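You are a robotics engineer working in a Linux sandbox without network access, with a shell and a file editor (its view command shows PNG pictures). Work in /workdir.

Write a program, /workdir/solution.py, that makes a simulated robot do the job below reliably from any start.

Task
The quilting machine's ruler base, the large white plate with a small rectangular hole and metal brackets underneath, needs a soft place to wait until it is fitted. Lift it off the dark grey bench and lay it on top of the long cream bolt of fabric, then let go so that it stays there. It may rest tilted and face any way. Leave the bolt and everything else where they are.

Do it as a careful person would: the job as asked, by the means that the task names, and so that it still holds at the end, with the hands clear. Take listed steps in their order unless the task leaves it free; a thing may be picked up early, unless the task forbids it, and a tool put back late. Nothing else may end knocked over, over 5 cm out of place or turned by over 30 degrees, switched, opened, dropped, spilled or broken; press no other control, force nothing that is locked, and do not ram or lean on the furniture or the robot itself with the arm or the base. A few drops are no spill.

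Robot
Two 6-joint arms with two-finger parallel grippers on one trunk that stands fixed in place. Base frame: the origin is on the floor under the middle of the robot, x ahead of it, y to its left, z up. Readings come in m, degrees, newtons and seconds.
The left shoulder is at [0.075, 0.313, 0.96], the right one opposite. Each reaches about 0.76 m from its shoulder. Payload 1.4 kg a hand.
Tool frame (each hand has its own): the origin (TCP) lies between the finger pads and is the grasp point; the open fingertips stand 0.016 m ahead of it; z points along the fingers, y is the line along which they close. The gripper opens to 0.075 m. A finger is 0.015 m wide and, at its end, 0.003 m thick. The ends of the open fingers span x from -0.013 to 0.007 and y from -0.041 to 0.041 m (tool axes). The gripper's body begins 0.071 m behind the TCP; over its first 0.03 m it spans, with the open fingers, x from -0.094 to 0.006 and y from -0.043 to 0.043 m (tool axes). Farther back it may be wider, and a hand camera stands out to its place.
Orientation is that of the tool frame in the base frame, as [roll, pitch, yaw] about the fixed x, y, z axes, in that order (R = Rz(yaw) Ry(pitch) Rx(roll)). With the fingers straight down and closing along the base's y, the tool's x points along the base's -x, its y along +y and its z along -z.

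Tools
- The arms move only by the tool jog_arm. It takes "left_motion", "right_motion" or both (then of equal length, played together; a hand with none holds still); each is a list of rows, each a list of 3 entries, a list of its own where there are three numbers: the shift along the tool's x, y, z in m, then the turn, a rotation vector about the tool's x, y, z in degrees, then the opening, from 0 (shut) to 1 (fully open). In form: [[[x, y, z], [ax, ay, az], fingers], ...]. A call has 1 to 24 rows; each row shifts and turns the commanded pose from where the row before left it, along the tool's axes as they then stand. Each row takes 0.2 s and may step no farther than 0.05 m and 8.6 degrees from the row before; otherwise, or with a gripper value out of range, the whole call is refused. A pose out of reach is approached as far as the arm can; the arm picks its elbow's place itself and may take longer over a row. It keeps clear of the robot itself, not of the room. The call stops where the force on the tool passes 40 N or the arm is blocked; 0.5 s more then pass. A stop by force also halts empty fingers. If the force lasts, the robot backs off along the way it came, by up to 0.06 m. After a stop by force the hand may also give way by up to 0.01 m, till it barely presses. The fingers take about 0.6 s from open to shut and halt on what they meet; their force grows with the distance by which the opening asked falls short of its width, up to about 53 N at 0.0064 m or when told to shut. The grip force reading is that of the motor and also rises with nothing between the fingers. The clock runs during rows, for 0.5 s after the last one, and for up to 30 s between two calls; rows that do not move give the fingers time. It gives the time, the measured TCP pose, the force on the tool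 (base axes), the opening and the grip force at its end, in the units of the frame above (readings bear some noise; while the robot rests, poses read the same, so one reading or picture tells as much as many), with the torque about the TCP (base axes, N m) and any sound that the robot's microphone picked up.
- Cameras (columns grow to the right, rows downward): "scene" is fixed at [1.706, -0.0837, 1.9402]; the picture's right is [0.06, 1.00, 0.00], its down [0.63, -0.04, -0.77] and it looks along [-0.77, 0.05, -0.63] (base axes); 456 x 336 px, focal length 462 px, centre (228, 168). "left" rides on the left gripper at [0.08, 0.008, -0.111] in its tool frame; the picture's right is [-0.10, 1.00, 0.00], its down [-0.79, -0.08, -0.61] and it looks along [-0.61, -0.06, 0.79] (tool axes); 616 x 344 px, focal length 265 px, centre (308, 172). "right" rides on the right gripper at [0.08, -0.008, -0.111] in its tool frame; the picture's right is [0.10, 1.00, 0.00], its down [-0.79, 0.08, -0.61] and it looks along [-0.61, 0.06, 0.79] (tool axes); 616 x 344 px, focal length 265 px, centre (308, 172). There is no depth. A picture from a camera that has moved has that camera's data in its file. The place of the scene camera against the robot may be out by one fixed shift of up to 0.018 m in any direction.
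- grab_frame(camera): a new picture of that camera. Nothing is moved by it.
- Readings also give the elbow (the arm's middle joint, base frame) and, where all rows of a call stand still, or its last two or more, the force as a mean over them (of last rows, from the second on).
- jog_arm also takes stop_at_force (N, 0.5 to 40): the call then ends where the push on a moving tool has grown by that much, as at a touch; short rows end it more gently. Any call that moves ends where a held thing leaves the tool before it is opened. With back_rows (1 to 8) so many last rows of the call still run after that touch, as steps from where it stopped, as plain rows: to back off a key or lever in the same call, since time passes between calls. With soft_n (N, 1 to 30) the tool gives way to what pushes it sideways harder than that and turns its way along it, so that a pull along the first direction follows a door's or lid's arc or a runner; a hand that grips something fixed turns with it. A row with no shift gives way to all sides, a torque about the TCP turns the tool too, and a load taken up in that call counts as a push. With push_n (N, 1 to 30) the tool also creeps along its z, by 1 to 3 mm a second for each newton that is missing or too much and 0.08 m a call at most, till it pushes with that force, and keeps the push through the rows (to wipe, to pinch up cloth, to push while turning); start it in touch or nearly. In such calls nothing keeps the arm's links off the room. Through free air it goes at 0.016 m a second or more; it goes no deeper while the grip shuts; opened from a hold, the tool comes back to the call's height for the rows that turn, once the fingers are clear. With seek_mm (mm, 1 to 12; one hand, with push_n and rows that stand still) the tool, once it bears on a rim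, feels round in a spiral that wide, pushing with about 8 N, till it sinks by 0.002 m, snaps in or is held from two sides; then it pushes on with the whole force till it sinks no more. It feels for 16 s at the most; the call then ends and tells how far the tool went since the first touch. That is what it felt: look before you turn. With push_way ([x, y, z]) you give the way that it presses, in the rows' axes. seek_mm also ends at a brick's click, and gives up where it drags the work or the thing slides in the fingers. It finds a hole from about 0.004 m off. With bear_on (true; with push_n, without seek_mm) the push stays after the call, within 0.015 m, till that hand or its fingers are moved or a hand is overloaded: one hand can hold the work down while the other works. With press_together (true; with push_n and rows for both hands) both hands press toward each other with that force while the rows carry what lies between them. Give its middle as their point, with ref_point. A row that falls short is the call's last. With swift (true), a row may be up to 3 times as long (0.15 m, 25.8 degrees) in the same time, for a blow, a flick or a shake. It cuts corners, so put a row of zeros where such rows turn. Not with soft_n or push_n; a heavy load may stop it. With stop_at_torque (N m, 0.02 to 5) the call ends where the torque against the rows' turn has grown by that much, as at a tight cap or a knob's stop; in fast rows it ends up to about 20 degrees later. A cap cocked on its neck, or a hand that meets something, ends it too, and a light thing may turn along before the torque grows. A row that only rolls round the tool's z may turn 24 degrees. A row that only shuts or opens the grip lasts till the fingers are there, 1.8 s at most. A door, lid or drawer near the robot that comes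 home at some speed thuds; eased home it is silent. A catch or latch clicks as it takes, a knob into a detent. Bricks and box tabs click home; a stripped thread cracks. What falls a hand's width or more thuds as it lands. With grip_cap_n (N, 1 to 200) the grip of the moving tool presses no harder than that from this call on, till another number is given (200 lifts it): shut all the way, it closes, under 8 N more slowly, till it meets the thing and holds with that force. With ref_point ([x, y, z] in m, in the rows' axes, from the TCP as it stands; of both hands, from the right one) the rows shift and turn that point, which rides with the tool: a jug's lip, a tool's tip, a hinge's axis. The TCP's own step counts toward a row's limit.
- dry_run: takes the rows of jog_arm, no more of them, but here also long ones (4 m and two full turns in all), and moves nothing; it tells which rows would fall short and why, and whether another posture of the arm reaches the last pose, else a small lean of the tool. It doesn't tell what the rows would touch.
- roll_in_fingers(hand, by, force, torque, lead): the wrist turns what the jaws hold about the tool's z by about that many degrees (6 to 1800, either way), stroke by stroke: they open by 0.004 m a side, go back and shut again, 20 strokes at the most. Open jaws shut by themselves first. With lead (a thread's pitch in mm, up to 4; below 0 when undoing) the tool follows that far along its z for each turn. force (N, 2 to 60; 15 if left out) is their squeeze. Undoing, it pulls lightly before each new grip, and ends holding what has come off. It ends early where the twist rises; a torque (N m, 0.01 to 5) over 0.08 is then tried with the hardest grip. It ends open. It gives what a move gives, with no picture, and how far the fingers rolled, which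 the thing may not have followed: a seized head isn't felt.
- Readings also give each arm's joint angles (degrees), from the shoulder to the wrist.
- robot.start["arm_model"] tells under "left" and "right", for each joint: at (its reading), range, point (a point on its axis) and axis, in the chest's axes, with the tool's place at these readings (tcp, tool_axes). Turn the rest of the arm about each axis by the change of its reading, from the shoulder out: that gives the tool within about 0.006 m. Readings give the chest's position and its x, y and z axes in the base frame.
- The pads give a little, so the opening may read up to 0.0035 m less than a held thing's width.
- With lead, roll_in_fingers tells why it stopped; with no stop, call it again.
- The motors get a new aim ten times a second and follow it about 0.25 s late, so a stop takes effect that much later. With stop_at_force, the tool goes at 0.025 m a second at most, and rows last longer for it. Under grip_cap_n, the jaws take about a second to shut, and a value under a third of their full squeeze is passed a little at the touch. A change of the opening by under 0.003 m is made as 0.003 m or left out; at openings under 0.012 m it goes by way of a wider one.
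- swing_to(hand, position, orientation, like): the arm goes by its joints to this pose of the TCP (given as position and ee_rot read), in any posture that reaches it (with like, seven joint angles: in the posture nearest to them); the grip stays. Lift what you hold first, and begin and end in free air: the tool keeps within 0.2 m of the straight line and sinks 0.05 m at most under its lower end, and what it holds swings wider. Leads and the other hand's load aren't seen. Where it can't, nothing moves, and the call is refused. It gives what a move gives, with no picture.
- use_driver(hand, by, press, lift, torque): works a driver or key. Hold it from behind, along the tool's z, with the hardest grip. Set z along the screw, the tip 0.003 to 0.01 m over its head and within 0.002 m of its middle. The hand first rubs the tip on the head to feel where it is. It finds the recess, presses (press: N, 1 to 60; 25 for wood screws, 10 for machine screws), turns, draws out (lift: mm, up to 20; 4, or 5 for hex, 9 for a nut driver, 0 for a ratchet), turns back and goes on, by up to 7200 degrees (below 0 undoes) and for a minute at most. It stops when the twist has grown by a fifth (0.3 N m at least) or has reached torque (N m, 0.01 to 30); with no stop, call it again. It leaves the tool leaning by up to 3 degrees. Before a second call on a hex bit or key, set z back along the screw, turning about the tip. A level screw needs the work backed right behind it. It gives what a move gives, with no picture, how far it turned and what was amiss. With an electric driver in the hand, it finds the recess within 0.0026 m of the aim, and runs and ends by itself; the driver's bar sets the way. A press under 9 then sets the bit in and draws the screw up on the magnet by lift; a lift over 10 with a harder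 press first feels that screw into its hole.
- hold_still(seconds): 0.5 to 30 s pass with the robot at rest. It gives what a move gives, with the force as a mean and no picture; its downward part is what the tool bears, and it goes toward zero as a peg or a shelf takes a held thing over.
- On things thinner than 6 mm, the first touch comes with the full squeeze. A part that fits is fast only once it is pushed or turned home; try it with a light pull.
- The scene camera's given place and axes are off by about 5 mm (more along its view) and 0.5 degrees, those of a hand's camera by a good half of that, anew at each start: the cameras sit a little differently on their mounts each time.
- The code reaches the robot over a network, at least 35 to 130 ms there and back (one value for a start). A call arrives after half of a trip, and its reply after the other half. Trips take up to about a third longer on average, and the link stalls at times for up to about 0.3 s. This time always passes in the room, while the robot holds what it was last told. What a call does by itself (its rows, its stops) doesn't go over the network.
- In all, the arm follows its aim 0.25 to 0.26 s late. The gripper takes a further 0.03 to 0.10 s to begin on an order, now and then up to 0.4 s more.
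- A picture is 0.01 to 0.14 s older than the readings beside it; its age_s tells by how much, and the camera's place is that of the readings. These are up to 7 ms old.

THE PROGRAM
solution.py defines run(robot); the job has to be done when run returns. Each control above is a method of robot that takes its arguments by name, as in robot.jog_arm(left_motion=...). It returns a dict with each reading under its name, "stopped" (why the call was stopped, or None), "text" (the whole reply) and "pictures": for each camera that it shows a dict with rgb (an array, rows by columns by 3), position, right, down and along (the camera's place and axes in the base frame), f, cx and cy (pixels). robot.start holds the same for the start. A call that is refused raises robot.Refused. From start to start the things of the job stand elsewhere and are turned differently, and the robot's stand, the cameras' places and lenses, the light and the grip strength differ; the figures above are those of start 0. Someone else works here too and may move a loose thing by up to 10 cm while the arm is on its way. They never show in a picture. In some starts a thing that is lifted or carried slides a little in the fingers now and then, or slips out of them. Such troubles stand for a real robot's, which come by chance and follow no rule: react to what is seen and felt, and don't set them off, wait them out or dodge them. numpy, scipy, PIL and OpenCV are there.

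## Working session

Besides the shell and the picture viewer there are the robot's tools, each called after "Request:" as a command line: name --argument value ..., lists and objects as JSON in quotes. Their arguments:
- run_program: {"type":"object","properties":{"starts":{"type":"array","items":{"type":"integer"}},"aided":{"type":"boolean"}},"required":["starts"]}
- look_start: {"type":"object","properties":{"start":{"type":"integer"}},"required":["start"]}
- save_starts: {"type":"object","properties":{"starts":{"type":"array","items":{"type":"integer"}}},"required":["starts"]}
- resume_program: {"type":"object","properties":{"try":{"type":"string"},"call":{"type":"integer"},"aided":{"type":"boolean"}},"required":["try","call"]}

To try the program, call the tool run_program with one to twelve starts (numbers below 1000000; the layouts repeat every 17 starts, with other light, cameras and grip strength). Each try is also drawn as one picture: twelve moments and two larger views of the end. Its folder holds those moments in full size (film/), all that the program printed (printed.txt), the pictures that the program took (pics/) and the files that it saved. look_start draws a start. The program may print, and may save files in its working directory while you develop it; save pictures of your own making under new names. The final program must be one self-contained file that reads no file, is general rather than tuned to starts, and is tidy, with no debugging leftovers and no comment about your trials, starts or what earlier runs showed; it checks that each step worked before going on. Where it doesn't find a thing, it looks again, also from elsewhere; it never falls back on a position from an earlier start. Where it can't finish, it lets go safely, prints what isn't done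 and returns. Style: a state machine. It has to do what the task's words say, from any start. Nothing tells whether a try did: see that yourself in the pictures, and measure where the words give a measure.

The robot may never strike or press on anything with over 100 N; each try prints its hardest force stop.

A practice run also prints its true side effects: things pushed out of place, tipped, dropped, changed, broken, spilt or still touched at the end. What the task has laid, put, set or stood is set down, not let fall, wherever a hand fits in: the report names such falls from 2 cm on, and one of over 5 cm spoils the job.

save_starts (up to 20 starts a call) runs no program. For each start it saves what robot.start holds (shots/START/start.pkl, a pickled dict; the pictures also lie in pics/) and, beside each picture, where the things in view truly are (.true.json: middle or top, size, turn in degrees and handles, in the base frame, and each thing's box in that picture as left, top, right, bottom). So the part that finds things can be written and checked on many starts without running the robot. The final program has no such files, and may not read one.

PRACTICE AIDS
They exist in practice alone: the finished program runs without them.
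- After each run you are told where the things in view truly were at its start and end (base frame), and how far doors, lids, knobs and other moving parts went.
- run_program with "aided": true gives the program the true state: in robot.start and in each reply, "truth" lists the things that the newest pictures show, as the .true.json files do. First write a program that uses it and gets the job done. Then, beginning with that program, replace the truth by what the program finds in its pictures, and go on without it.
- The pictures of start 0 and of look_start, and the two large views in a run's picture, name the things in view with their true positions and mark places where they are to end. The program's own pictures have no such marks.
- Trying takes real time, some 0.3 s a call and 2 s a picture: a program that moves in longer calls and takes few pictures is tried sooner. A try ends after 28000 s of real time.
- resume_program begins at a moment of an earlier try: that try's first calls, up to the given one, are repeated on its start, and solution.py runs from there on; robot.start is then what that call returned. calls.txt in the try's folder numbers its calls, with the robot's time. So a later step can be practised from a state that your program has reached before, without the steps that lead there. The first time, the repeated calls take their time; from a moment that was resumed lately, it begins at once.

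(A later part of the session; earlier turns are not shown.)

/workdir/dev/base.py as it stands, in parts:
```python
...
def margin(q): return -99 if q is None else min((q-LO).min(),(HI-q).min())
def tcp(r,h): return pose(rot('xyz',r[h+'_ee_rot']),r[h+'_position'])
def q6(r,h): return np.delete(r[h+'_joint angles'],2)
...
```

View /workdir/dev/m0.png

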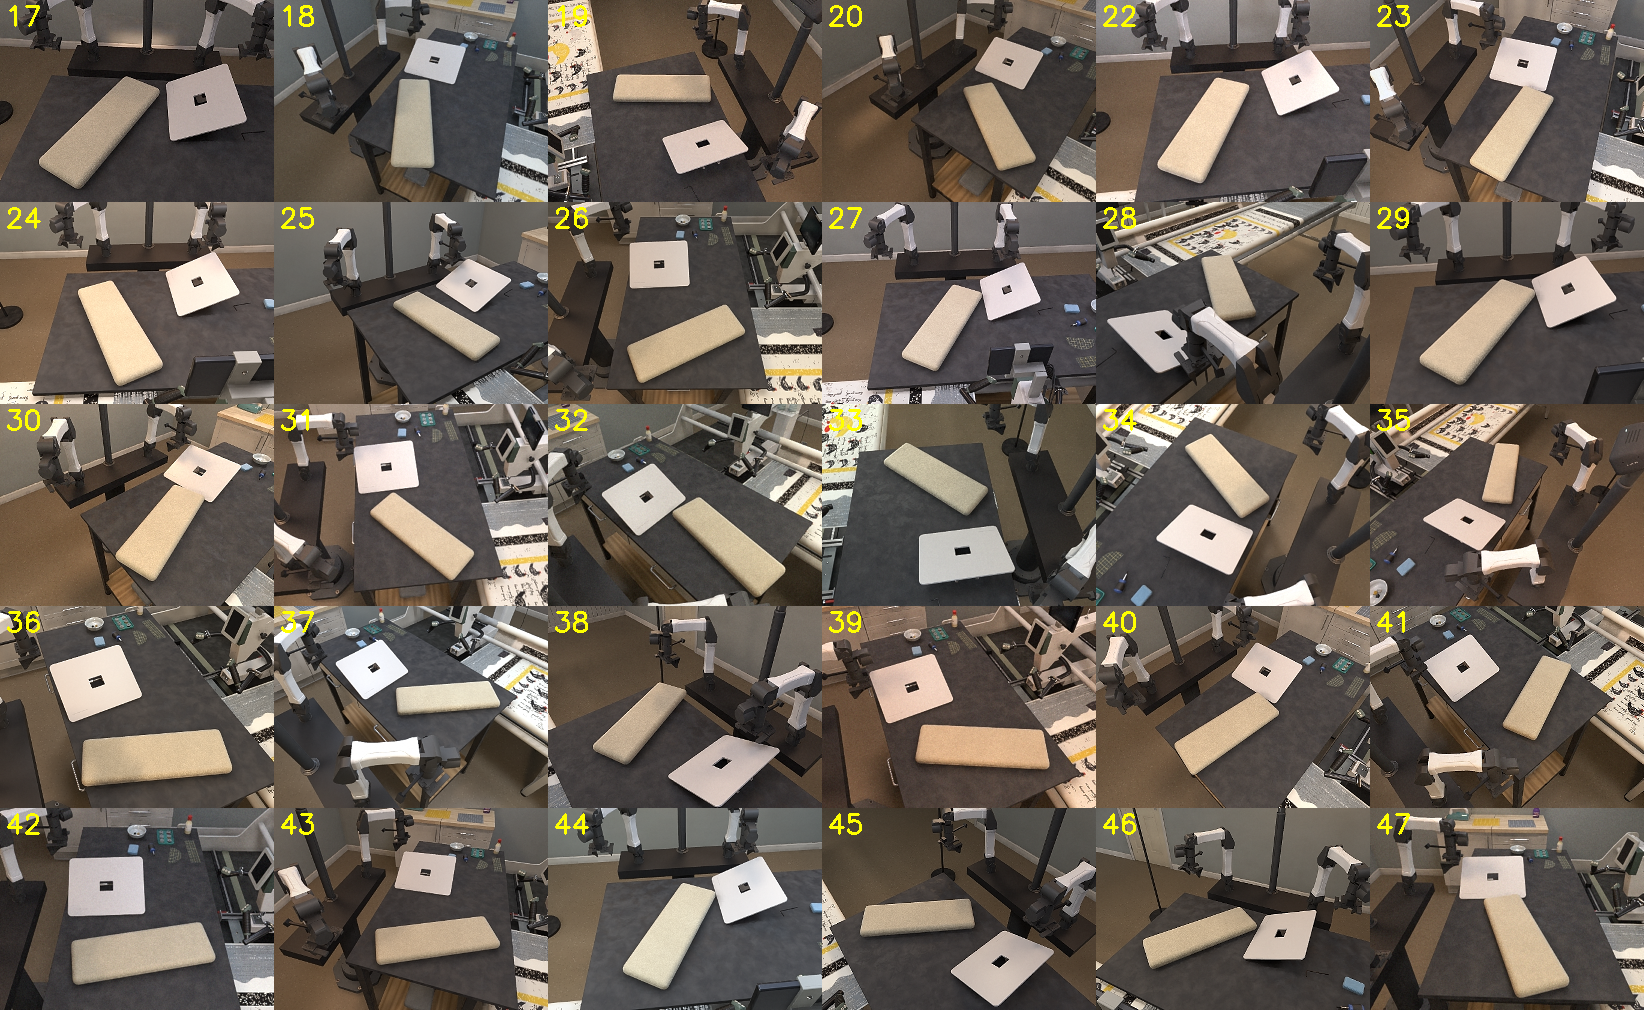

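```bash
cd /workdir; cat > dev/p1_geom.py <<'E'
"""Lift the ruler base off the bench and lay it on the bolt of fabric.

The plate stands tilted on its low edge and on the clamp rod under its middle.
One hand takes it by the rim, carries it low and sets it down in the same
attitude, sloping along the bolt, so that rod and low edge both lie on cloth.
"""
import itertools
from collections import namedtuple

import cv2
import numpy as np
from scipy import ndimage
from scipy.spatial.transform import Rotation

# The things (m, degrees). Plate frame: origin in the middle of the top face,
# x along the long side, y toward the edge that stands high, z out of the top.
BENCH_Z = 0.945
BOLT_HALF = np.array([0.28, 0.095])
BOLT_HEIGHT = 0.045
BOLT_TOP = BENCH_Z + BOLT_HEIGHT
PLATE_HALF = np.array([0.175, 0.1425])
PLATE_THICK = 0.008
PLATE_ROUND = 0.015
PLATE_WEIGHT = 10.0
REST_TILT = 25.2
REST_HEIGHT = 0.0675
MASS_CENTRE = np.array([0.0, 0.005, -0.01])
BRACKET_MID, BRACKET_HALF = np.array([-0.005, 0.03, -0.045]), np.array([0.06, 0.058, 0.04])
ROD_ENDS = np.array([[-0.055, 0.03, -0.086], [0.05, 0.03, -0.086]])

# The arms. Joint vectors leave out the third, fixed joint of the readings.
HANDS = ("left", "right")
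SIDE = {"left": 1.0, "right": -1.0}
JOINT_LOW = np.array([-148.0, -88.0, 14.0, -88.0, 2.0, -118.0])
JOINT_HIGH = np.array([173.0, 118.0, 175.0, 88.0, 178.0, 118.0])
STIFFNESS = np.array([80.0, 80.0, 80.0, 11.0, 11.0, 11.0])
UPPER_ARM, FOREARM, WRIST_LINK = 0.264, np.array([0.245, 0.0, 0.06]), 0.074
WRIST_TO_TCP = np.array([0.044, 0.0, 0.1663])
FLANGE_TO_TOOL = np.array([[0.0, 0.0, 1.0], [0.0, 1.0, 0.0], [-1.0, 0.0, 0.0]])
PARK = np.array([-50.0, -35.0, 110.0, 45.0, 90.0, 0.0])


# ---------------------------------------------------------------- geometry

def turn(axis, degrees):
    """Rotation matrices about axis 0, 1 or 2, for one angle or an array of them."""
    a = np.radians(np.asarray(degrees, float))
    i, j = (axis + 1) % 3, (axis + 2) % 3
    R = np.zeros(a.shape + (3, 3))
    R[..., axis, axis] = 1.0
    R[..., i, i] = R[..., j, j] = np.cos(a)
    R[..., j, i], R[..., i, j] = np.sin(a), -np.sin(a)
    return R


def pose(R, p):
    R, p = np.asarray(R, float), np.asarray(p, float)
    T = np.zeros(np.broadcast_shapes(R.shape[:-2], p.shape[:-1]) + (4, 4))
    T[..., :3, :3], T[..., :3, 3], T[..., 3, 3] = R, p, 1.0
    return T


def shift(x, y, z):
    return pose(np.eye(3), np.stack(np.broadcast_arrays(x, y, z), -1))


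def inverse(T):
    Rt = np.swapaxes(T[..., :3, :3], -1, -2)
    return pose(Rt, -(Rt @ T[..., :3, 3:])[..., 0])


def carry_points(T, points):
    return points @ np.swapaxes(T[..., :3, :3], -1, -2) + T[..., None, :3, 3]


def nudged(T, step):
    """T moved by step[:3] and turned about its own origin by step[3:] (base axes, radians)."""
    return pose(Rotation.from_rotvec(step[3:]).as_matrix() @ T[:3, :3], T[:3, 3] + step[:3])


def difference(T, T0):
    """The step that nudges T0 into T."""
    return np.r_[T[:3, 3] - T0[:3, 3], Rotation.from_matrix(T[:3, :3] @ T0[:3, :3].T).as_rotvec()]


def apart(T, T0):
    """Distance (m) and angle (degrees) between two poses."""
    d = difference(T, T0)
    return np.linalg.norm(d[:3]), np.degrees(np.linalg.norm(d[3:]))


def wrap(degrees):
    return (degrees + 180.0) % 360.0 - 180.0


def heading(T):
    return np.degrees(np.arctan2(T[..., 1, 0], T[..., 0, 0]))


def tilt(T):
    return np.degrees(np.arccos(np.clip(T[..., 2, 2], -1, 1)))


def box_gap(points, half):
    """Signed distance of points from a box about the origin."""
    d = np.abs(points) - half
    return np.linalg.norm(np.maximum(d, 0), axis=-1) + np.minimum(d.max(-1), 0)


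def segment_gap(points, a, b):
    t = np.clip(((points - a) * (b - a)).sum(-1) / ((b - a) ** 2).sum(-1), 0, 1)
    return np.linalg.norm(points - a - t[..., None] * (b - a), axis=-1)


def rim_gap(xy):
    """Signed distance from the plate's outline, in its plane."""
    return box_gap(xy, PLATE_HALF - PLATE_ROUND) - PLATE_ROUND


def resting(x, y, yaw, surface):
    """Pose of the plate as it stands on a level surface."""
    return pose(turn(2, yaw) @ turn(0, REST_TILT), np.stack(np.broadcast_arrays(x, y, surface + REST_HEIGHT), -1))


def plate_hull():
    """Points on the plate's underside and on the bracket that may touch something."""
    xs, ys = np.linspace(-1, 1, 7) * (PLATE_HALF[0] - 0.004), np.linspace(-1, 1, 6) * (PLATE_HALF[1] - 0.002)
    under = [[x, y, -PLATE_THICK] for x in xs for y in ys]
    tabs = [[x, 0.085, -0.062] for x in (-0.04, 0.04)]
    return np.vstack([under, tabs, ROD_ENDS, ROD_ENDS.mean(0)])


PLATE_HULL = plate_hull()


# -------------------------------------------------------------- kinematics

def arm_base(hand):
    return np.array([0.06, 0.3 * SIDE[hand], 0.96])


def forward(hand, q):
    """Tool pose, and a point on and the axis of each joint, for joint vectors q."""
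    q, s = np.asarray(q, float), SIDE[hand]
    R1 = turn(2, -s * q[..., 0])
    R2 = R1 @ turn(1, q[..., 1])
    R3 = R2 @ turn(1, q[..., 2] - 90)
    R4 = R3 @ turn(1, q[..., 3])
    R5 = R4 @ turn(2, s * (q[..., 4] - 90))
    R = R5 @ turn(0, -s * q[..., 5]) @ FLANGE_TO_TOOL
    shoulder = arm_base(hand) + 0.02 * R1[..., 0]
    elbow = shoulder + UPPER_ARM * R2[..., 2]
    bend = elbow + R3 @ FOREARM
    wrist = bend + WRIST_LINK * R4[..., 0]
    points = np.stack([shoulder - 0.02 * R1[..., 0], shoulder, elbow, bend, wrist, wrist], -2)
    axes = np.stack([-s * R1[..., 2], R1[..., 1], R1[..., 1], R1[..., 1], s * R4[..., 2], -s * R5[..., 0]], -2)
    return pose(R, wrist + R @ WRIST_TO_TCP), points, axes


def joints_for(hand, T):
    """Joint vectors that give the tool poses T; nan where a pose is too far."""
    s, R = SIDE[hand], T[..., :3, :3]
    w = T[..., :3, 3] - R @ WRIST_TO_TCP - arm_base(hand)
    azimuth = np.degrees(np.arctan2(w[..., 1], w[..., 0]))
    M = turn(2, -azimuth) @ R @ FLANGE_TO_TOOL.T
    pitch = np.arctan2(-M[..., 2, 0], M[..., 0, 0])
    r = np.hypot(w[..., 0], w[..., 1]) - 0.02 - WRIST_LINK * np.cos(pitch)
    z = w[..., 2] + WRIST_LINK * np.sin(pitch)
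    d, fore = np.hypot(r, z), np.linalg.norm(FOREARM)
    with np.errstate(invalid="ignore"):
        shoulder = np.arctan2(r, z) - np.arccos((d * d + UPPER_ARM ** 2 - fore ** 2) / (2 * d * UPPER_ARM))
        elbow = np.arccos((d * d - UPPER_ARM ** 2 - fore ** 2) / (2 * fore * UPPER_ARM))
    elbow = elbow + np.arctan2(FOREARM[2], FOREARM[0])
    return np.stack([-s * azimuth, np.degrees(shoulder), np.degrees(elbow),
                     wrap(np.degrees(pitch - shoulder - elbow) + 90),
                     90 + s * np.degrees(np.arcsin(np.clip(M[..., 1, 0], -1, 1))),
                     -s * np.degrees(np.arctan2(-M[..., 1, 2], M[..., 1, 1]))], -1)


def joint_room(q):
    """Degrees to the nearest joint limit; very negative where there is no solution."""
    return np.nan_to_num(np.minimum(q - JOINT_LOW, JOINT_HIGH - q).min(-1), nan=-90.0)


def sag(hand, q, grip):
    """Degrees by which the soft joints give under the plate; grip is the tool's pose on the plate."""
    T, points, axes = forward(hand, q)
    centre = carry_points(T @ inverse(grip), MASS_CENTRE[None])
    torque = (np.cross(centre - points, [0, 0, -PLATE_WEIGHT]) * axes).sum(-1)
    return np.degrees(torque / STIFFNESS)


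# Balls (x, y, z, radius in the tool frame) that cover a hand behind its fingers.
HAND_BALLS = np.array(
    [[x, y, -0.086, 0.018] for x in (-0.078, -0.044, -0.01) for y in (-0.03, 0.03)]
    + [[-0.044, 0, z, 0.038] for z in (-0.125, -0.165)]
    + [[0.035, 0, -0.12, 0.018], [0.085, 0, -0.115, 0.026]])


def finger_balls(width):
    side = [[-0.003, 0.002, 0.012, 0.005], [-0.01, 0.005, -0.02, 0.01], [-0.025, 0.012, -0.055, 0.016]]
    return np.array([[x, s * (width / 2 + y), z, r] for x, y, z, r in side for s in (-1, 1)])


def arm_balls(hand, q, width):
    """Centres and radii of balls that cover fingers (the first six), hand, wrist and forearm."""
    T, points, axes = forward(hand, q)
    balls = np.vstack([finger_balls(width), HAND_BALLS])
    elbow, bend, wrist = points[..., 2, :], points[..., 3, :], points[..., 4, :]
    links = [wrist + 0.055 * SIDE[hand] * axes[..., 4, :], bend] + [elbow + t * (bend - elbow) for t in (0, 0.33, 0.66)]
    centres = np.concatenate([carry_points(T, balls[:, :3]), np.stack(links, -2)], -2)
    return centres, np.r_[balls[:, 3], 0.035, 0.045, 0.045, 0.035, 0.035]


def bolt_gap(points, bolt):
    local = carry_points(inverse(bolt), points) - [0, 0, BOLT_HEIGHT / 2]
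    return box_gap(local, np.r_[BOLT_HALF, BOLT_HEIGHT / 2])


def plate_gap(points, plate):
    local = carry_points(inverse(plate), points)
    sheet = np.hypot(np.maximum(rim_gap(local[..., :2]), 0), local[..., 2] + PLATE_THICK / 2) - PLATE_THICK / 2
    return np.minimum(sheet, box_gap(local - BRACKET_MID, BRACKET_HALF))


def trunk_gap(points):
    """Distance from the trunk's beam and post, and from the arms' feet."""
    gaps = [box_gap(points - [0.04, 0, 0.87], [0.1, 0.42, 0.05]),
            np.hypot(points[..., 0], points[..., 1]) - 0.035]
    gaps += [segment_gap(points, arm_base(h) - [0, 0, 0.05], arm_base(h)) - 0.055 for h in HANDS]
    return np.min(gaps, 0)


def room_gap(hand, q, bolt, width):
    """Least distance of the arm from the bench, the bolt, the trunk and its own upper arm."""
    centres, radii = arm_balls(hand, q, width)
    gap = np.minimum(centres[..., 2] - BENCH_Z, trunk_gap(centres))
    if bolt is not None:
        gap = np.minimum(gap, bolt_gap(centres, bolt))
    points = forward(hand, q)[1]
    own = segment_gap(centres[..., :-3, :], points[..., 1:2, :], points[..., 2:3, :]) - 0.04 - radii[:-3]
    return np.nan_to_num(np.minimum((gap - radii).min(-1), own.min(-1)), nan=-1.0)

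E
cat > dev/p2_plan.py <<'E'

# ---------------------------------------------------------------- planning

OPEN_WIDTH = 0.06
BACK_OFF = 0.10
CARRY_CLEARANCE = 0.035

Plan = namedtuple("Plan", "cost hand grip goal on_bolt")


def make_grips():
    """Tool poses on the plate: fingers flat on its faces, pushed in deep, aimed near its centre of mass."""
    grips, costs = [], []
    reach = np.arange(0.24, 0.06, -0.002)
    pad = np.array([[x, 0, z] for x, z in ((0.006, 0.016), (-0.013, 0.016), (0.004, -0.03), (-0.022, -0.03))])
    for direction, aside, up in itertools.product(range(-180, 180, 5), (-0.024, -0.012, 0, 0.012, 0.024), (1, -1)):
        z = turn(2, direction)[:, 0]
        y = np.array([0.0, 0.0, up])
        x = np.cross(y, z)
        middle = np.r_[MASS_CENTRE[:2], -PLATE_THICK / 2] + (aside + 0.008) * x
        T = pose(np.stack([x, y, z], 1), middle - reach[:, None] * z)
        body = rim_gap(carry_points(T, HAND_BALLS[:, :3])[..., :2]) - HAND_BALLS[:, 3]
        pads = carry_points(T, pad)[..., :2]
        free = (body.min(1) > 0.012) & (box_gap(pads - BRACKET_MID[:2], BRACKET_HALF[:2]).min(1) > 0.018)
        deepest = np.argmin(free) - 1
        cover = -rim_gap(pads[deepest]).max()
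        if deepest >= 0 and cover > 0.002:
            grips.append(T[deepest])
            costs.append(8 * reach[deepest] + 15 * abs(aside) + 60 * max(0.014 - cover, 0))
    return np.array(grips), np.array(costs) - min(costs)


GRIPS, GRIP_COSTS = make_grips()


def shortfall(value, wanted, least):
    """0 where value is as wanted, 1 where it is the least that will do, infinite below that."""
    return np.where(value < least, np.inf, (np.maximum(wanted - value, 0) / (wanted - least)) ** 2)


def posture_cost(hand, T, bolt, grip=None):
    """How badly the arm fits at the tool poses T; with a grip, as it bears the plate there."""
    q = joints_for(hand, T)
    room, cost = joint_room(q), np.full(q.shape[:-1], np.inf)
    ok = room > 2
    if ok.any():
        q, room = q[ok], room[ok]
        gap = room_gap(hand, q, bolt, OPEN_WIDTH if grip is None else PLATE_THICK)
        straight = q[..., 2] - JOINT_LOW[2]
        if grip is not None:
            grip = np.broadcast_to(grip, T.shape)[ok]
            room = np.minimum(room, joint_room(q - sag(hand, q, grip)))
            gap = np.minimum(gap, trunk_gap(carry_points(T[ok] @ inverse(grip), PLATE_HULL)).min(-1) - 0.02)
        cost[ok] = shortfall(room, 14, 4) + shortfall(straight, 45, 18) + shortfall(gap, 0.04, 0.008)
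    return cost


def lookout(T, plate):
    """Where the hand stands to look at the plate before it takes it at T."""
    return shift(*(0.075 * plate[:3, 2])) @ T @ shift(0, 0, -BACK_OFF)


def bolt_goals(bolt):
    """Poses of the plate on the bolt, with a cost for lying askew or far from the middle."""
    end, skew, along = (a.ravel() for a in np.meshgrid((0, 180), np.arange(-50, 51, 5), np.arange(-0.16, 0.161, 0.02)))
    rod_along, foot_along = along - 0.063, along + 0.126 / np.cos(np.radians(np.minimum(np.abs(skew), 40)))
    fits = (rod_along > -BOLT_HALF[0] + 0.075) & (foot_along < BOLT_HALF[0] - 0.03)
    frame = bolt @ pose(turn(2, end), np.zeros(3))
    goals = frame @ resting(along, -best_offset(skew), 90 - skew, BOLT_HEIGHT)
    return goals[fits], (1.5 * (np.abs(skew) / 45) ** 3 + (along / 0.12) ** 2)[fits]


def best_offset(skew):
    """How far the bolt's axis should pass beside the plate's middle to bear rod and low edge alike."""
    return 0.048 * np.sin(np.radians(skew))


def bench_goals(bolt, plate):
    """Poses of the plate on the bench, clear of the bolt, between where it lies and the bolt."""
    dx, dy, yaw = (a.ravel() for a in np.meshgrid(np.arange(-0.04, 0.17, 0.04), np.arange(-0.28, 0.01, 0.04),
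                                                  np.arange(-90, 91, 15)))
    goals = resting(plate[0, 3] + dx, plate[1, 3] + dy, yaw, BENCH_Z)
    hull = carry_points(goals, PLATE_HULL)
    feet = np.where(hull[..., 2] < BENCH_Z + 0.01, hull[..., 0], np.inf).min(-1)
    return goals[(bolt_gap(hull, bolt).min(-1) > 0.03) & (feet > 0.38)]


def carry_path(hand, start, goal, count):
    """Plate poses from start to goal that sweep round the arm's base."""
    t = np.linspace(0, 1, count)
    base = arm_base(hand)
    a, b = start[:3, 3] - base, goal[:3, 3] - base
    azimuth = np.degrees([np.arctan2(a[1], a[0]), np.arctan2(b[1], b[0])])
    first, last = (inverse(pose(turn(2, z), base)) @ T for z, T in zip(azimuth, (start, goal)))
    spin = wrap(heading(last) - heading(first))
    lean = difference(last, pose(turn(2, spin), np.zeros(3)) @ first)[3:]
    R = turn(2, (t - 1) * spin) @ Rotation.from_rotvec(t[:, None] * lean).as_matrix() @ turn(2, spin) @ first[:3, :3]
    local = pose(R, first[:3, 3] + t[:, None] * (last[:3, 3] - first[:3, 3]))
    return pose(turn(2, azimuth[0] + t * (azimuth[1] - azimuth[0])), base) @ local


def aloft(plate):
    """The plate's pose raised or lowered to just clear the top of the bolt."""
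    lowest = carry_points(plate, PLATE_HULL)[..., 2].min(-1)
    return shift(0, 0, BOLT_TOP + CARRY_CLEARANCE - lowest) @ plate


def pick_costs(hand, plate, bolt, grips):
    T = plate @ grips
    return np.max([posture_cost(hand, T, bolt), posture_cost(hand, T @ shift(0, 0, -BACK_OFF), bolt),
                   posture_cost(hand, lookout(T, plate), bolt), posture_cost(hand, aloft(plate) @ grips, bolt, grips)], 0)


def place_costs(hand, goals, bolt, grips):
    T = goals @ grips
    return np.max([posture_cost(hand, T, bolt), posture_cost(hand, T @ shift(0, 0, -BACK_OFF), bolt),
                   posture_cost(hand, aloft(goals) @ grips, bolt, grips)], 0)


def best_move(hand, plate, bolt, grips, grip_costs, goals, goal_costs, on_bolt):
    """The cheapest pair of grip and goal between which the hand can carry the plate, or None."""
    if len(grips) == 0 or len(goals) == 0:
        return None
    costs = grip_costs[:, None] + goal_costs + place_costs(hand, goals[None], bolt, grips[:, None])
    for flat in np.argsort(costs, axis=None)[:60]:
        i, j = np.unravel_index(flat, costs.shape)
        if not np.isfinite(costs[i, j]):
            break
        path = carry_path(hand, aloft(plate), aloft(goals[j]), 14)
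        if np.isfinite(posture_cost(hand, path @ grips[i], bolt, grips[i])).all():
            return Plan(float(costs[i, j]), hand, grips[i], goals[j], on_bolt)
    return None


def usable_grips(hand, plate, bolt):
    costs = GRIP_COSTS + pick_costs(hand, plate, bolt, GRIPS)
    return GRIPS[np.isfinite(costs)], costs[np.isfinite(costs)]


def plan_direct(plate, bolt, hands=HANDS):
    goals, goal_costs = bolt_goals(bolt)
    plans = [best_move(h, plate, bolt, *usable_grips(h, plate, bolt), goals, goal_costs, True) for h in hands]
    return min((p for p in plans if p), key=lambda p: p.cost, default=None)

E
cat > dev/tplan.py <<'E'
import json,time,sys
exec(open('dev/p1_geom.py').read()+open('dev/p2_plan.py').read())
np.set_printoptions(precision=3,suppress=True,linewidth=200)
def layout(s):
    t=json.load(open(f'shots/{s}/pics/000_scene.true.json'))['things']
    p=next(x for x in t if x['name']=='ruler base');b=next(x for x in t if x['name']=='fabric bolt')
    P=resting(*p['centre'][:2],p['yaw'],BENCH_Z);P[:2,3]+=.0425*P[:2,2]
    return P,pose(turn(2,b['yaw']),[*b['centre'][:2],BENCH_Z])
def desc(p,B):
    if p is None: return 'None'
    g=p.grip;l=inverse(B)@p.goal;sk=wrap(2*(90-heading(l)))/2
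    return f"{p.hand} cost {p.cost:.2f} grip {g[:2,3]} hd {np.degrees(np.arctan2(g[1,2],g[0,2])):.0f} up {g[2,1]:.0f} along {l[0,3]:.2f} skew {sk:.0f} yaw {heading(p.goal):.0f} q {joints_for(p.hand,p.goal@g).round(0)}"
if __name__=='__main__':
    print(len(GRIPS),len(bolt_goals(np.eye(4))[0]))
    q=np.array([-1.9,-17.7,110.2,22.5,59.4,60.4]);g=pose(np.stack([[-.574,-.819,0],[0,0,-1],[.819,-.574,0]],1),[-.122,.098,-.004])
    print(sag('left',q,g),joints_for('left',forward('left',q)[0]),joints_for('right',forward('right',q)[0]))
    print(sag('left',np.array([-32.5,-14.5,104,27.2,30.7,45.1]),g),sag('left',np.array([-15.1,-11.5,83.3,21.3,90.7,66.4]),g))
    for s in range(17):
        P,B=layout(s);t=time.time()
        for h in HANDS: print(s,len(usable_grips(h,P,B)[0]),desc(plan_direct(P,B,[h]),B))
    print(time.time()-t)
E
python3 dev/tplan.py
```

```text
397 540
[ 0.     3.238  3.813 14.843  4.351 -2.254] [ -1.9 -17.7 110.2  22.5  59.4  60.4] [ -1.9 -17.7 110.2  22.5  59.4  60.4]
[ 0.     2.495  2.969  8.857  6.805 -2.253] [ 0.     3.964  4.341 20.426  0.112 -2.264]
0 19 left cost 1.09 grip [-0.136  0.09 ] hd -35 up -1 along 0.00 skew 30 yaw 33 q [ 58.  34.  69.  12. 146.  91.]
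0 0 None
1 19 left cost 0.64 grip [-0.136  0.09 ] hd -35 up -1 along 0.00 skew 0 yaw 24 q [ 64.  35.  69.  10. 143.  88.]
1 0 None
2 19 left cost 2.16 grip [-0.137  0.094] hd -40 up -1 along -0.02 skew 40 yaw 32 q [ 64.  40.  58.  21. 146.  95.]
2 0 None
3 19 left cost 1.17 grip [-0.136  0.09 ] hd -35 up -1 along 0.06 skew 25 yaw 29 q [ 57.  37.  65.  11. 141.  87.]
3 0 None
4 15 left cost 0.97 grip [-0.133  0.045] hd -10 up -1 along -0.00 skew -5 yaw -61 q [ 24.  46.  66. -15.  44.  61.]
4 0 None
5 24 left cost 2.01 grip [-0.136  0.09 ] hd -35 up -1 along 0.08 skew 35 yaw 29 q [ 53.  42.  57.  12. 138.  85.]
5 0 None
6 24 left cost 0.64 grip [-0.136  0.09 ] hd -35 up -1 along -0.00 skew 0 yaw -9 q [30. 31. 77. -4. 79. 66.]
6 0 None
7 25 None
7 0 None
8 19 left cost 1.58 grip [-0.135  0.058] hd -15 up -1 along -0.06 skew -25 yaw -54 q [12. 45. 64. -7. 35. 56.]
8 0 None
9 19 left cost 1.61 grip [-0.135  0.058] hd -15 up -1 along -0.06 skew -25 yaw -39 q [ 33.  46.  61. -11.  71.  63.]
9 0 None
10 24 left cost 1.04 grip [-0.136  0.09 ] hd -35 up -1 along -0.04 skew 25 yaw 36 q [ 49.  38.  63.  11. 140.  86.]
10 0 None
11 23 left cost 1.14 grip [-0.136  0.09 ] hd -35 up -1 along 0.06 skew 25 yaw 33 q [ 57.  35.  67.  12. 145.  90.]
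11 0 None
12 21 left cost 0.91 grip [-0.136  0.09 ] hd -35 up -1 along -0.02 skew 20 yaw 33 q [ 61.  39.  61.  18. 148.  93.]
12 0 None
13 23 left cost 0.64 grip [-0.136  0.09 ] hd -35 up -1 along -0.00 skew 0 yaw 17 q [ 44.  37.  68.   2. 117.  76.]
13 0 None
14 25 left cost 1.08 grip [-0.136  0.09 ] hd -35 up -1 along 0.06 skew 20 yaw 22 q [ 53.  40.  62.   7. 131.  82.]
14 0 None
15 19 left cost 0.64 grip [-0.136  0.09 ] hd -35 up -1 along 0.00 skew 0 yaw -8 q [37. 20. 93. -9. 87. 68.]
15 0 None
16 19 left cost 0.81 grip [-0.136  0.09 ] hd -35 up -1 along 0.02 skew 20 yaw 28 q [ 62.  36.  66.  13. 145.  90.]
16 0 None
0.10586333274841309
```

```bash
cd /workdir; cat > dev/p3_see.py <<'E'

# -------------------------------------------------------------- perception

CAMERA_ON_TOOL = {hand: np.array([0.08, 0.008 * SIDE[hand], -0.111]) for hand in HANDS}

Fit = namedtuple("Fit", "pose quality spread")


def rounded_outline(half, radius, spacing):
    """Points round a rounded rectangle about the origin, and the outward normals there."""
    points, normals = [], []
    for k in range(4):
        R = turn(2, 90 * k)
        a, b = half[k % 2], half[1 - k % 2] - radius
        run = np.linspace(-b, b, 2 * int(b / spacing) + 1)
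        diagonal = np.array([1.0, 1.0, 0.0]) / np.sqrt(2)
        points += [R @ [a, t, 0] for t in run] + [R @ ([a - radius, b, 0] + radius * diagonal)]
        normals += [R[:, 0]] * len(run) + [R @ diagonal]
    return np.array(points), np.array(normals)


class Shape:
    """What a thing looks like: an even, light face inside a known outline."""

    def __init__(self, half, radius, level, prior):
        self.rim, self.normals = rounded_outline(half, radius, 0.012)
        self.rim[:, 2] = level
        self.prior = np.r_[prior[:3], np.radians(prior[3:])]
        rim, normals = self.rim[::3], self.normals[::3]
        self.inside = np.vstack([rim - 0.022 * normals, rim[::3] * [0.5, 0.5, 1]])
        self.outside = rim + 0.024 * normals


class PlateShape(Shape):
    def __init__(self):
        super().__init__(PLATE_HALF, PLATE_ROUND, 0.0, [0.05, 0.05, 0.05, 15, 15, 15])

    def outline(self, eye):
        """The rim's points as they show from eye, in the thing's frame."""
        facing = ((eye - self.rim) * self.normals).sum(1) > 0
        blur = np.clip(np.linalg.norm(eye) - 0.5, 0, 0.5)
        return self.rim - np.outer(facing, [0, 0, blur * PLATE_THICK])


class BoltShape(Shape):
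    ROUND = 0.021

    def __init__(self):
        super().__init__(BOLT_HALF, 0.025, BOLT_HEIGHT * 0.6, [0.05, 0.05, 1e-5, 1e-3, 1e-3, 15])

    def outline(self, eye):
        core = self.rim - self.ROUND * self.normals
        core[:, 2] = BOLT_HEIGHT - self.ROUND
        out = np.cross(np.cross([0, 0, 1], self.normals), eye - core)
        return core + self.ROUND * out / np.linalg.norm(out, axis=1, keepdims=True)


PLATE, BOLT = PlateShape(), BoltShape()


class View:
    """One picture, its camera's pose, and how near the known things are that block it."""

    def __init__(self, picture):
        self.told = pose(np.stack([picture[k] for k in ("right", "down", "along")], 1), picture["position"])
        self.told[:3, :3] = Rotation.from_matrix(self.told[:3, :3]).as_matrix()
        self.pose = self.told
        self.f, self.centre = picture["f"], np.array([picture["cx"], picture["cy"]]) - 0.5
        self.rgb = cv2.GaussianBlur(np.asarray(picture["rgb"], np.float32), (0, 0), 0.7)
        soft = cv2.GaussianBlur(self.rgb, (0, 0), 0.8) + 8
        self.tone = np.stack([np.log(soft.mean(2)) / 0.3, np.log(soft[..., :2].mean(2) / soft[..., 2]) / 0.08], -1)
        self.blocked = np.full(self.rgb.shape[:2], np.inf, np.float32)

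    def project(self, points, camera=None):
        local = carry_points(inverse(self.pose if camera is None else camera), points)
        depth = np.maximum(local[..., 2], 1e-3)
        return self.centre + self.f * local[..., :2] / depth[..., None], depth

    def pixels(self, uv, depth, blocked=None):
        """Row and column of each point, and whether it is in plain sight."""
        blocked = self.blocked if blocked is None else blocked
        size = np.array(blocked.shape[::-1])
        at = np.clip(np.rint(uv), 0, size - 1).astype(int)
        index = at[..., 1], at[..., 0]
        return index, ((uv > 1) & (uv < size - 2)).all(-1) & (depth > 0.03) & (blocked[index] > depth)

    def block_balls(self, centres, radii):
        uv, depth = self.project(centres)
        for k in np.argsort(-depth):
            if depth[k] > 0.12:
                cv2.circle(self.blocked, [int(a) for a in uv[k]], int(self.f * radii[k] / depth[k]) + 1,
                           float(depth[k] - radii[k]), -1)

    def block_own_hand(self, hand, tool, width):
        for part in hand_parts(width):
            uv, _ = self.project(carry_points(tool, part), self.told)
            self.fill(self.blocked, uv, 6)

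    def behind(self, plate):
        """What blocks the view of things that lie lower than the plate, the plate included."""
        blocked = self.blocked.copy()
        if plate is not None:
            uv, depth = self.project(carry_points(plate, np.vstack([PLATE.rim, PLATE_HULL])))
            if (depth > 0.03).any():
                self.fill(blocked, uv[depth > 0.03], 3)
        return blocked

    @staticmethod
    def fill(image, uv, margin):
        hull = cv2.convexHull(np.clip(uv, -5000, 5000).astype(np.int32))
        cv2.fillConvexPoly(image, hull, 0.0)
        cv2.polylines(image, [hull], True, 0.0, 2 * margin)


def hand_parts(width):
    """Corner points of the two fingers and of the palm, in the tool frame."""
    finger = np.array([[0.007, 0, 0.016], [-0.013, 0, 0.016], [0.007, 0.004, 0.016], [0.007, 0, -0.07],
                       [-0.07, 0, -0.07], [0.007, 0.022, -0.055], [0.007, 0.022, -0.075]]) + [0, width / 2, 0]
    palm = np.array(list(itertools.product((-0.09, 0.008), (-0.047, 0.047), (-0.068, -0.12))))
    return finger, finger * [1, -1, 1], palm


def likeness(tone, reference):
    return 1 / (1 + ((tone - reference) ** 2).sum(-1) ** 2)


LIGHT = np.log(105.0) / 0.3


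def face_scores(view, shape, poses, blocked=None, camera=None):
    """How well each pose frames one even, light patch: up to 1, and 0 where nothing can be told."""
    inner, seen = view.pixels(*view.project(carry_points(poses, shape.inside), camera), blocked)
    outer, around = view.pixels(*view.project(carry_points(poses, shape.outside), camera), blocked)
    tone = view.tone[inner]
    light = seen & (tone[..., 0] > LIGHT)
    scores = -0.5 * seen.mean(-1)
    worth = light.sum(-1) > np.maximum(0.5 * seen.sum(-1), 4)
    if worth.any():
        tone, seen, around = tone[worth], seen[worth], around[worth]
        ranked = np.sort(np.where(light[worth][..., None], tone, np.inf), axis=1)
        reference = ranked[np.arange(len(ranked)), light[worth].sum(-1) // 2][:, None]
        within = (seen * (2 * likeness(tone, reference) - 1)).mean(-1)
        beyond = (around * (1 - 3 * likeness(view.tone[outer[0][worth], outer[1][worth]], reference))).mean(-1)
        scores[worth] = 0.6 * within + 0.4 * beyond
    return scores


def match_edges(view, shape, T, reach, blocked=None):
    """Finds the thing's edge within reach pixels of its outline.

    Gives the outline's points (thing's frame), the normals in the picture, the
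    edge's place along them, and how many of the points were in plain sight.
    """
    local = shape.outline(carry_points(inverse(T), view.pose[None, :3, 3])[0])
    points = carry_points(T, local)
    uv, depth = view.project(points)
    run = view.project(points + 0.002 * np.cross([0, 0, 1], shape.normals) @ T[:3, :3].T)[0] - uv
    run /= np.linalg.norm(run, axis=1, keepdims=True) + 1e-9
    normal = run[:, ::-1] * [-1, 1]
    inner, seen = view.pixels(*view.project(carry_points(T, shape.inside)), blocked)
    tone = view.tone[inner]
    tone = tone[seen & (tone[:, 0] > LIGHT)]
    _, clear = view.pixels(uv, depth, blocked)
    if len(tone) < 4:
        return local[:0], normal[:0], np.zeros(0), clear.sum()

    steps = np.arange(-reach - 3, reach + 3.1, 0.5)
    line = uv[:, None] + steps[:, None] * normal[:, None]

    def sample(image, along=0.0):
        at = (line + along * run[:, None]).astype(np.float32)
        return cv2.remap(image, at[..., 0], at[..., 1], cv2.INTER_LINEAR, borderMode=cv2.BORDER_REPLICATE)

    like = likeness(sample(view.tone) * 0.7, np.median(tone, 0) * 0.7)
    colour = (sample(view.rgb, -1.5) + sample(view.rgb) + sample(view.rgb, 1.5)) / 3
    step = np.linalg.norm(colour[:, 8:-4] - colour[:, 4:-8], axis=-1)
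    slant = np.linalg.norm(sample(view.rgb, 1.0) - sample(view.rgb, -1.0), axis=-1)[:, 6:-6]
    open_line = view.pixels(line, depth[:, None], blocked)[1]
    usable = open_line[:, :-12] & open_line[:, 12:] & (step > 18) & (step > 1.8 * slant)
    fall = np.clip(2 * (like[:, :-12] - like[:, 12:]), 0, 1) * like[:, :-12]
    response = usable * fall * np.sqrt(step) * (1 - 0.3 * np.abs(steps[6:-6]) / reach)
    best = response.argmax(1)
    rows = np.arange(len(best))
    window = np.clip(best[:, None] + np.arange(-3, 4), 0, step.shape[1] - 1)
    weights = step[rows[:, None], window] ** 4 + 1e-6
    offset = (weights * steps[6:-6][window]).sum(1) / weights.sum(1)
    found = response[rows, best] > 1.0
    return local[found], normal[found], ((uv * normal).sum(1) + offset)[found], clear.sum()


def edge_errors(view, T, match):
    """Misses (pixels) of a match, its points, and how each miss grows as its point moves."""
    local, normal, target, _ = match
    points = carry_points(T, local)
    uv, depth = view.project(points)
    slope = np.c_[view.f * normal, -((uv - view.centre) * normal).sum(1)] / depth[:, None]
    return (uv * normal).sum(1) - target, points, slope @ view.pose[:3, :3].T


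def weighed(misses, lever, slope, scale):
    """Normal equations for a pose step, with far misses weighed down."""
    J = np.c_[slope, np.cross(lever, slope)]
    w = 1 / (1 + (misses / scale) ** 2) ** 2 / (2.5 * scale) ** 2
    return J.T @ (w[:, None] * J), J.T @ (w * misses)


def pixel_span(view, T, length):
    return view.f * length / max(np.linalg.norm(T[:3, 3] - view.pose[:3, 3]), 0.25)


def fit_thing(views, shape, start, blocks, prior=None):
    """Fits a thing's outline to the pictures. Quality is the share of it that lies on edges, less that which doesn't."""
    T, stiff = start, np.diag((shape.prior if prior is None else prior) ** -2.0)
    for length in (0.04, 0.03, 0.018, 0.01, 0.007):
        reaches = [max(np.ceil(pixel_span(v, T, length)), 2.0) for v in views]
        matches = [match_edges(v, shape, T, r, b) for v, r, b in zip(views, reaches, blocks)]
        for tighten in (0.8, 0.5, 0.35):
            H, g = stiff.copy(), stiff @ difference(T, start)
            for view, match, reach in zip(views, matches, reaches):
                misses, points, slope = edge_errors(view, T, match)
                dH, dg = weighed(misses, points - T[:3, 3], slope, tighten * reach)
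                H, g = H + dH, g + dg
            T = nudged(T, -np.linalg.solve(H, g))
    shares = []
    for view, match, reach in zip(views, matches, reaches):
        hits = (np.abs(edge_errors(view, T, match)[0]) < 0.55 * reach).sum()
        shares.append((hits - 0.5 * max(match[3] - hits, 0)) / len(shape.rim))
    variance = np.diag(np.linalg.inv(H))
    return Fit(T, max(shares) + 0.5 * (sum(shares) - max(shares)), np.sqrt(variance[:2].sum() + 0.02 * variance[5]))


def search(views, shape, guesses, plate=None, keep=5):
    """The best fit that any of the guesses leads to, or None. With plate, the thing may lie under it."""
    blocks = [v.behind(plate) for v in views]
    scores = sum(np.concatenate([face_scores(v, shape, guesses[i:i + 4000], b) for i in range(0, len(guesses), 4000)])
                 for v, b in zip(views, blocks))
    fits = []
    for _ in range(keep):
        k = scores.argmax()
        if scores[k] < 0.1:
            break
        fits.append(fit_thing(views, shape, guesses[k], blocks))
        near = np.linalg.norm(guesses[:, :3, 3] - guesses[k, :3, 3], axis=1) < 0.035
        scores[near & ((guesses[:, :3, :3] * guesses[k, :3, :3]).sum((1, 2)) > 2.9)] = -1
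    return max(fits, key=lambda fit: fit.quality, default=None)


def bench_grid(yaws):
    return (a.ravel() for a in np.meshgrid(np.arange(0.36, 1.0, 0.025), np.arange(-0.5, 0.56, 0.025), yaws))


def lying_plates(surfaces=(BENCH_Z,)):
    x, y, yaw = bench_grid(np.arange(-180, 180, 12))
    return np.concatenate([resting(x, y, yaw, surface) for surface in surfaces])


def lying_bolts():
    x, y, yaw = bench_grid(np.arange(-90, 90, 6))
    return pose(turn(2, yaw), np.c_[x, y, np.full_like(x, BENCH_Z)])

E
cat > dev/tsee.py <<'E'
import json,time,sys,os,pickle
from PIL import Image
exec(open('dev/p1_geom.py').read()+open('dev/p2_plan.py').read()+open('dev/p3_see.py').read())
np.set_printoptions(precision=3,suppress=True,linewidth=200)
def layout(s):
    t=json.load(open(f'shots/{s}/pics/000_scene.true.json'))['things']
    p=next(x for x in t if x['name']=='ruler base');b=next(x for x in t if x['name']=='fabric bolt')
    P=resting(*p['centre'][:2],p['yaw'],BENCH_Z);P[:2,3]+=.0425*P[:2,2]
    return P,pose(turn(2,b['yaw']),[*b['centre'][:2],BENCH_Z])
def draw(v,things,sc=2):
    im=cv2.resize(v.rgb.astype(np.uint8),None,fx=sc,fy=sc,interpolation=cv2.INTER_CUBIC)
    m=cv2.resize(np.isfinite(v.blocked).astype(np.uint8),None,fx=sc,fy=sc,interpolation=cv2.INTER_NEAREST)>0
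    im[m,2]=np.minimum(im[m,2].astype(int)+50,255)
    for sh,T,c in things:
        if T is None: continue
        uv,d=v.project(carry_points(T,sh.outline(carry_points(inverse(T),v.pose[None,:3,3])[0])))
        for p,z in zip(uv,d):
            if z>.03 and abs(p).max()<3000: cv2.circle(im,[int(round((a+.5)*sc-.5)) for a in p],1,c,-1)
    return im
if __name__=='__main__':
  S=[int(a) for a in sys.argv[1:]] or sorted(int(s) for s in os.listdir('shots'))
  LP,LB=lying_plates(),lying_bolts();E=[]
  for s in S:
    if not os.path.exists(f'shots/{s}/start.pkl'): continue
    d=pickle.load(open(f'shots/{s}/start.pkl','rb'));P,B=layout(s);t=time.time()
    v=View(d['pictures']['scene'])
    for h in HANDS: v.block_balls(*arm_balls(h,np.delete(d[h+'_joint angles'],2),.075))
    p=search([v],PLATE,LP)
    if p is None: print(s,'no plate');continue
    dz=BENCH_Z+REST_HEIGHT-p.pose[2,3];v.pose=shift(0,0,dz)@v.pose;Pp=shift(0,0,dz)@p.pose
    b=search([v],BOLT,LB,Pp)
    if b is None: print(s,'no bolt');continue
    ep=difference(Pp,P);eb=b.pose[:3,3]-B[:3,3];rel=eb[:2]-ep[:2];ya=wrap(2*(heading(b.pose)-heading(B)))/2
    E.append([*ep[:2],*np.degrees(ep[3:]),dz,*rel,ya,p.quality,b.quality,p.spread,b.spread])
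    if len(S)<20 or p.quality<.7 or b.quality<.6 or np.abs(rel).max()>.015 or np.degrees(abs(ep[3:])).max()>2: print(s,np.array(E[-1]),'%.1fs'%(time.time()-t))
    Image.fromarray(draw(v,[(PLATE,Pp,(255,0,0)),(BOLT,b.pose,(0,255,0))])).save(f'/tmp/d{s}.png')
  print(np.percentile(E,[0,10,50,90,100],axis=0),time.time()-t)
E
time python3 dev/tsee.py
```

```text
1 [-0.007  0.004  0.274 -0.73  -0.277  0.004  0.01   0.004 -0.616  1.     0.384  0.008  0.003] 0.7s
3 [-0.013  0.012 -0.234 -0.56  -0.137  0.016  0.003  0.002  0.389  1.     0.384  0.017  0.004] 0.7s
11 [-0.002 -0.005 -0.036 -0.531 -0.463  0.005 -0.004 -0.01   0.203  1.     0.371  0.007  0.003] 0.6s
13 [-0.005  0.003 -0.57  -0.904  0.67   0.007 -0.007 -0.004  0.506  0.925  0.348  0.008  0.002] 0.7s
14 [ 0.005 -0.004 -0.156 -0.44  -0.365  0.003 -0.01  -0.01   0.254  1.     0.25   0.009  0.003] 0.7s
15 [-0.006  0.007 -0.32  -1.127 -0.268  0.006  0.005 -0.     0.906  1.     0.558  0.01   0.002] 0.7s
25 [-0.02   0.01  -0.16  -0.704 -0.63   0.007 -0.008  0.012 -0.652  1.     0.397  0.013  0.003] 0.7s
28 [ 0.002 -0.016 -0.286  0.074 -0.903  0.007 -0.007  0.006 -0.237  0.535  0.786  0.03   0.006] 0.7s
32 [-0.008 -0.006  0.263 -0.664 -0.17   0.001  0.013 -0.001  1.082  1.     0.348  0.009  0.003] 0.8s
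37 [ 0.016 -0.001 -0.363 -0.598 -1.327  0.012 -0.     0.004 -2.379  1.     0.491  0.008  0.002] 0.7s
45 [ 0.004 -0.01  -0.252 -0.79  -0.27   0.012 -0.004 -0.013  0.261  1.     0.384  0.005  0.003] 0.7s
46 [-0.013 -0.     0.059  0.006  0.113  0.001 -0.004 -0.01   0.76   1.     0.397  0.009  0.003] 0.7s
50 [ 0.002 -0.001  0.045 -1.17  -0.543 -0.001  0.006  0.004 -0.997  1.     0.558  0.008  0.003] 0.7s
53 [-0.001 -0.007 -0.766 -0.796 -0.626  0.019  0.002  0.007 -0.706  1.     0.504  0.008  0.002] 0.8s
55 [-0.051 -0.458 -3.857 -1.205 21.415 -0.002  0.025  0.48   0.155  0.67   0.179  0.029  0.014] 0.6s
62 [-0.003 -0.002 -0.291 -0.42  -0.395  0.007 -0.007 -0.011  0.262  1.     0.384  0.005  0.003] 0.8s
63 [ 0.002 -0.022 -1.474  0.11  -0.154  0.009  0.005  0.011 -3.461  0.815  0.527  0.017  0.003] 0.7s
64 [-0.013 -0.004 -0.231 -0.5    0.583  0.001 -0.006 -0.003  0.564  1.     0.362  0.005  0.002] 0.7s
68 [ 0.01   0.001 -0.129 -1.065  0.098  0.008  0.003 -0.001 -0.767  1.     0.558  0.005  0.003] 0.8s
[[-0.051 -0.458 -3.857 -1.321 -1.327 -0.016 -0.012 -0.013 -3.461  0.535  0.179  0.003  0.002]
 [-0.013 -0.012 -0.806 -1.096 -0.896 -0.002 -0.006 -0.006 -0.91   0.912  0.384  0.005  0.002]
 [-0.001  0.    -0.252 -0.704 -0.395  0.006  0.001 -0.    -0.119  1.     0.879  0.008  0.002]
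 [ 0.009  0.008  0.137 -0.242  0.122  0.013  0.006  0.004  0.722  1.     1.     0.011  0.003]
 [ 0.018  0.013  0.508  0.358 21.415  0.019  0.025  0.48   1.116  1.     1.     0.03   0.014]] 0.9123895168304443
real	1m11.668s
user	1m4.208s
sys	0m7.482s
```

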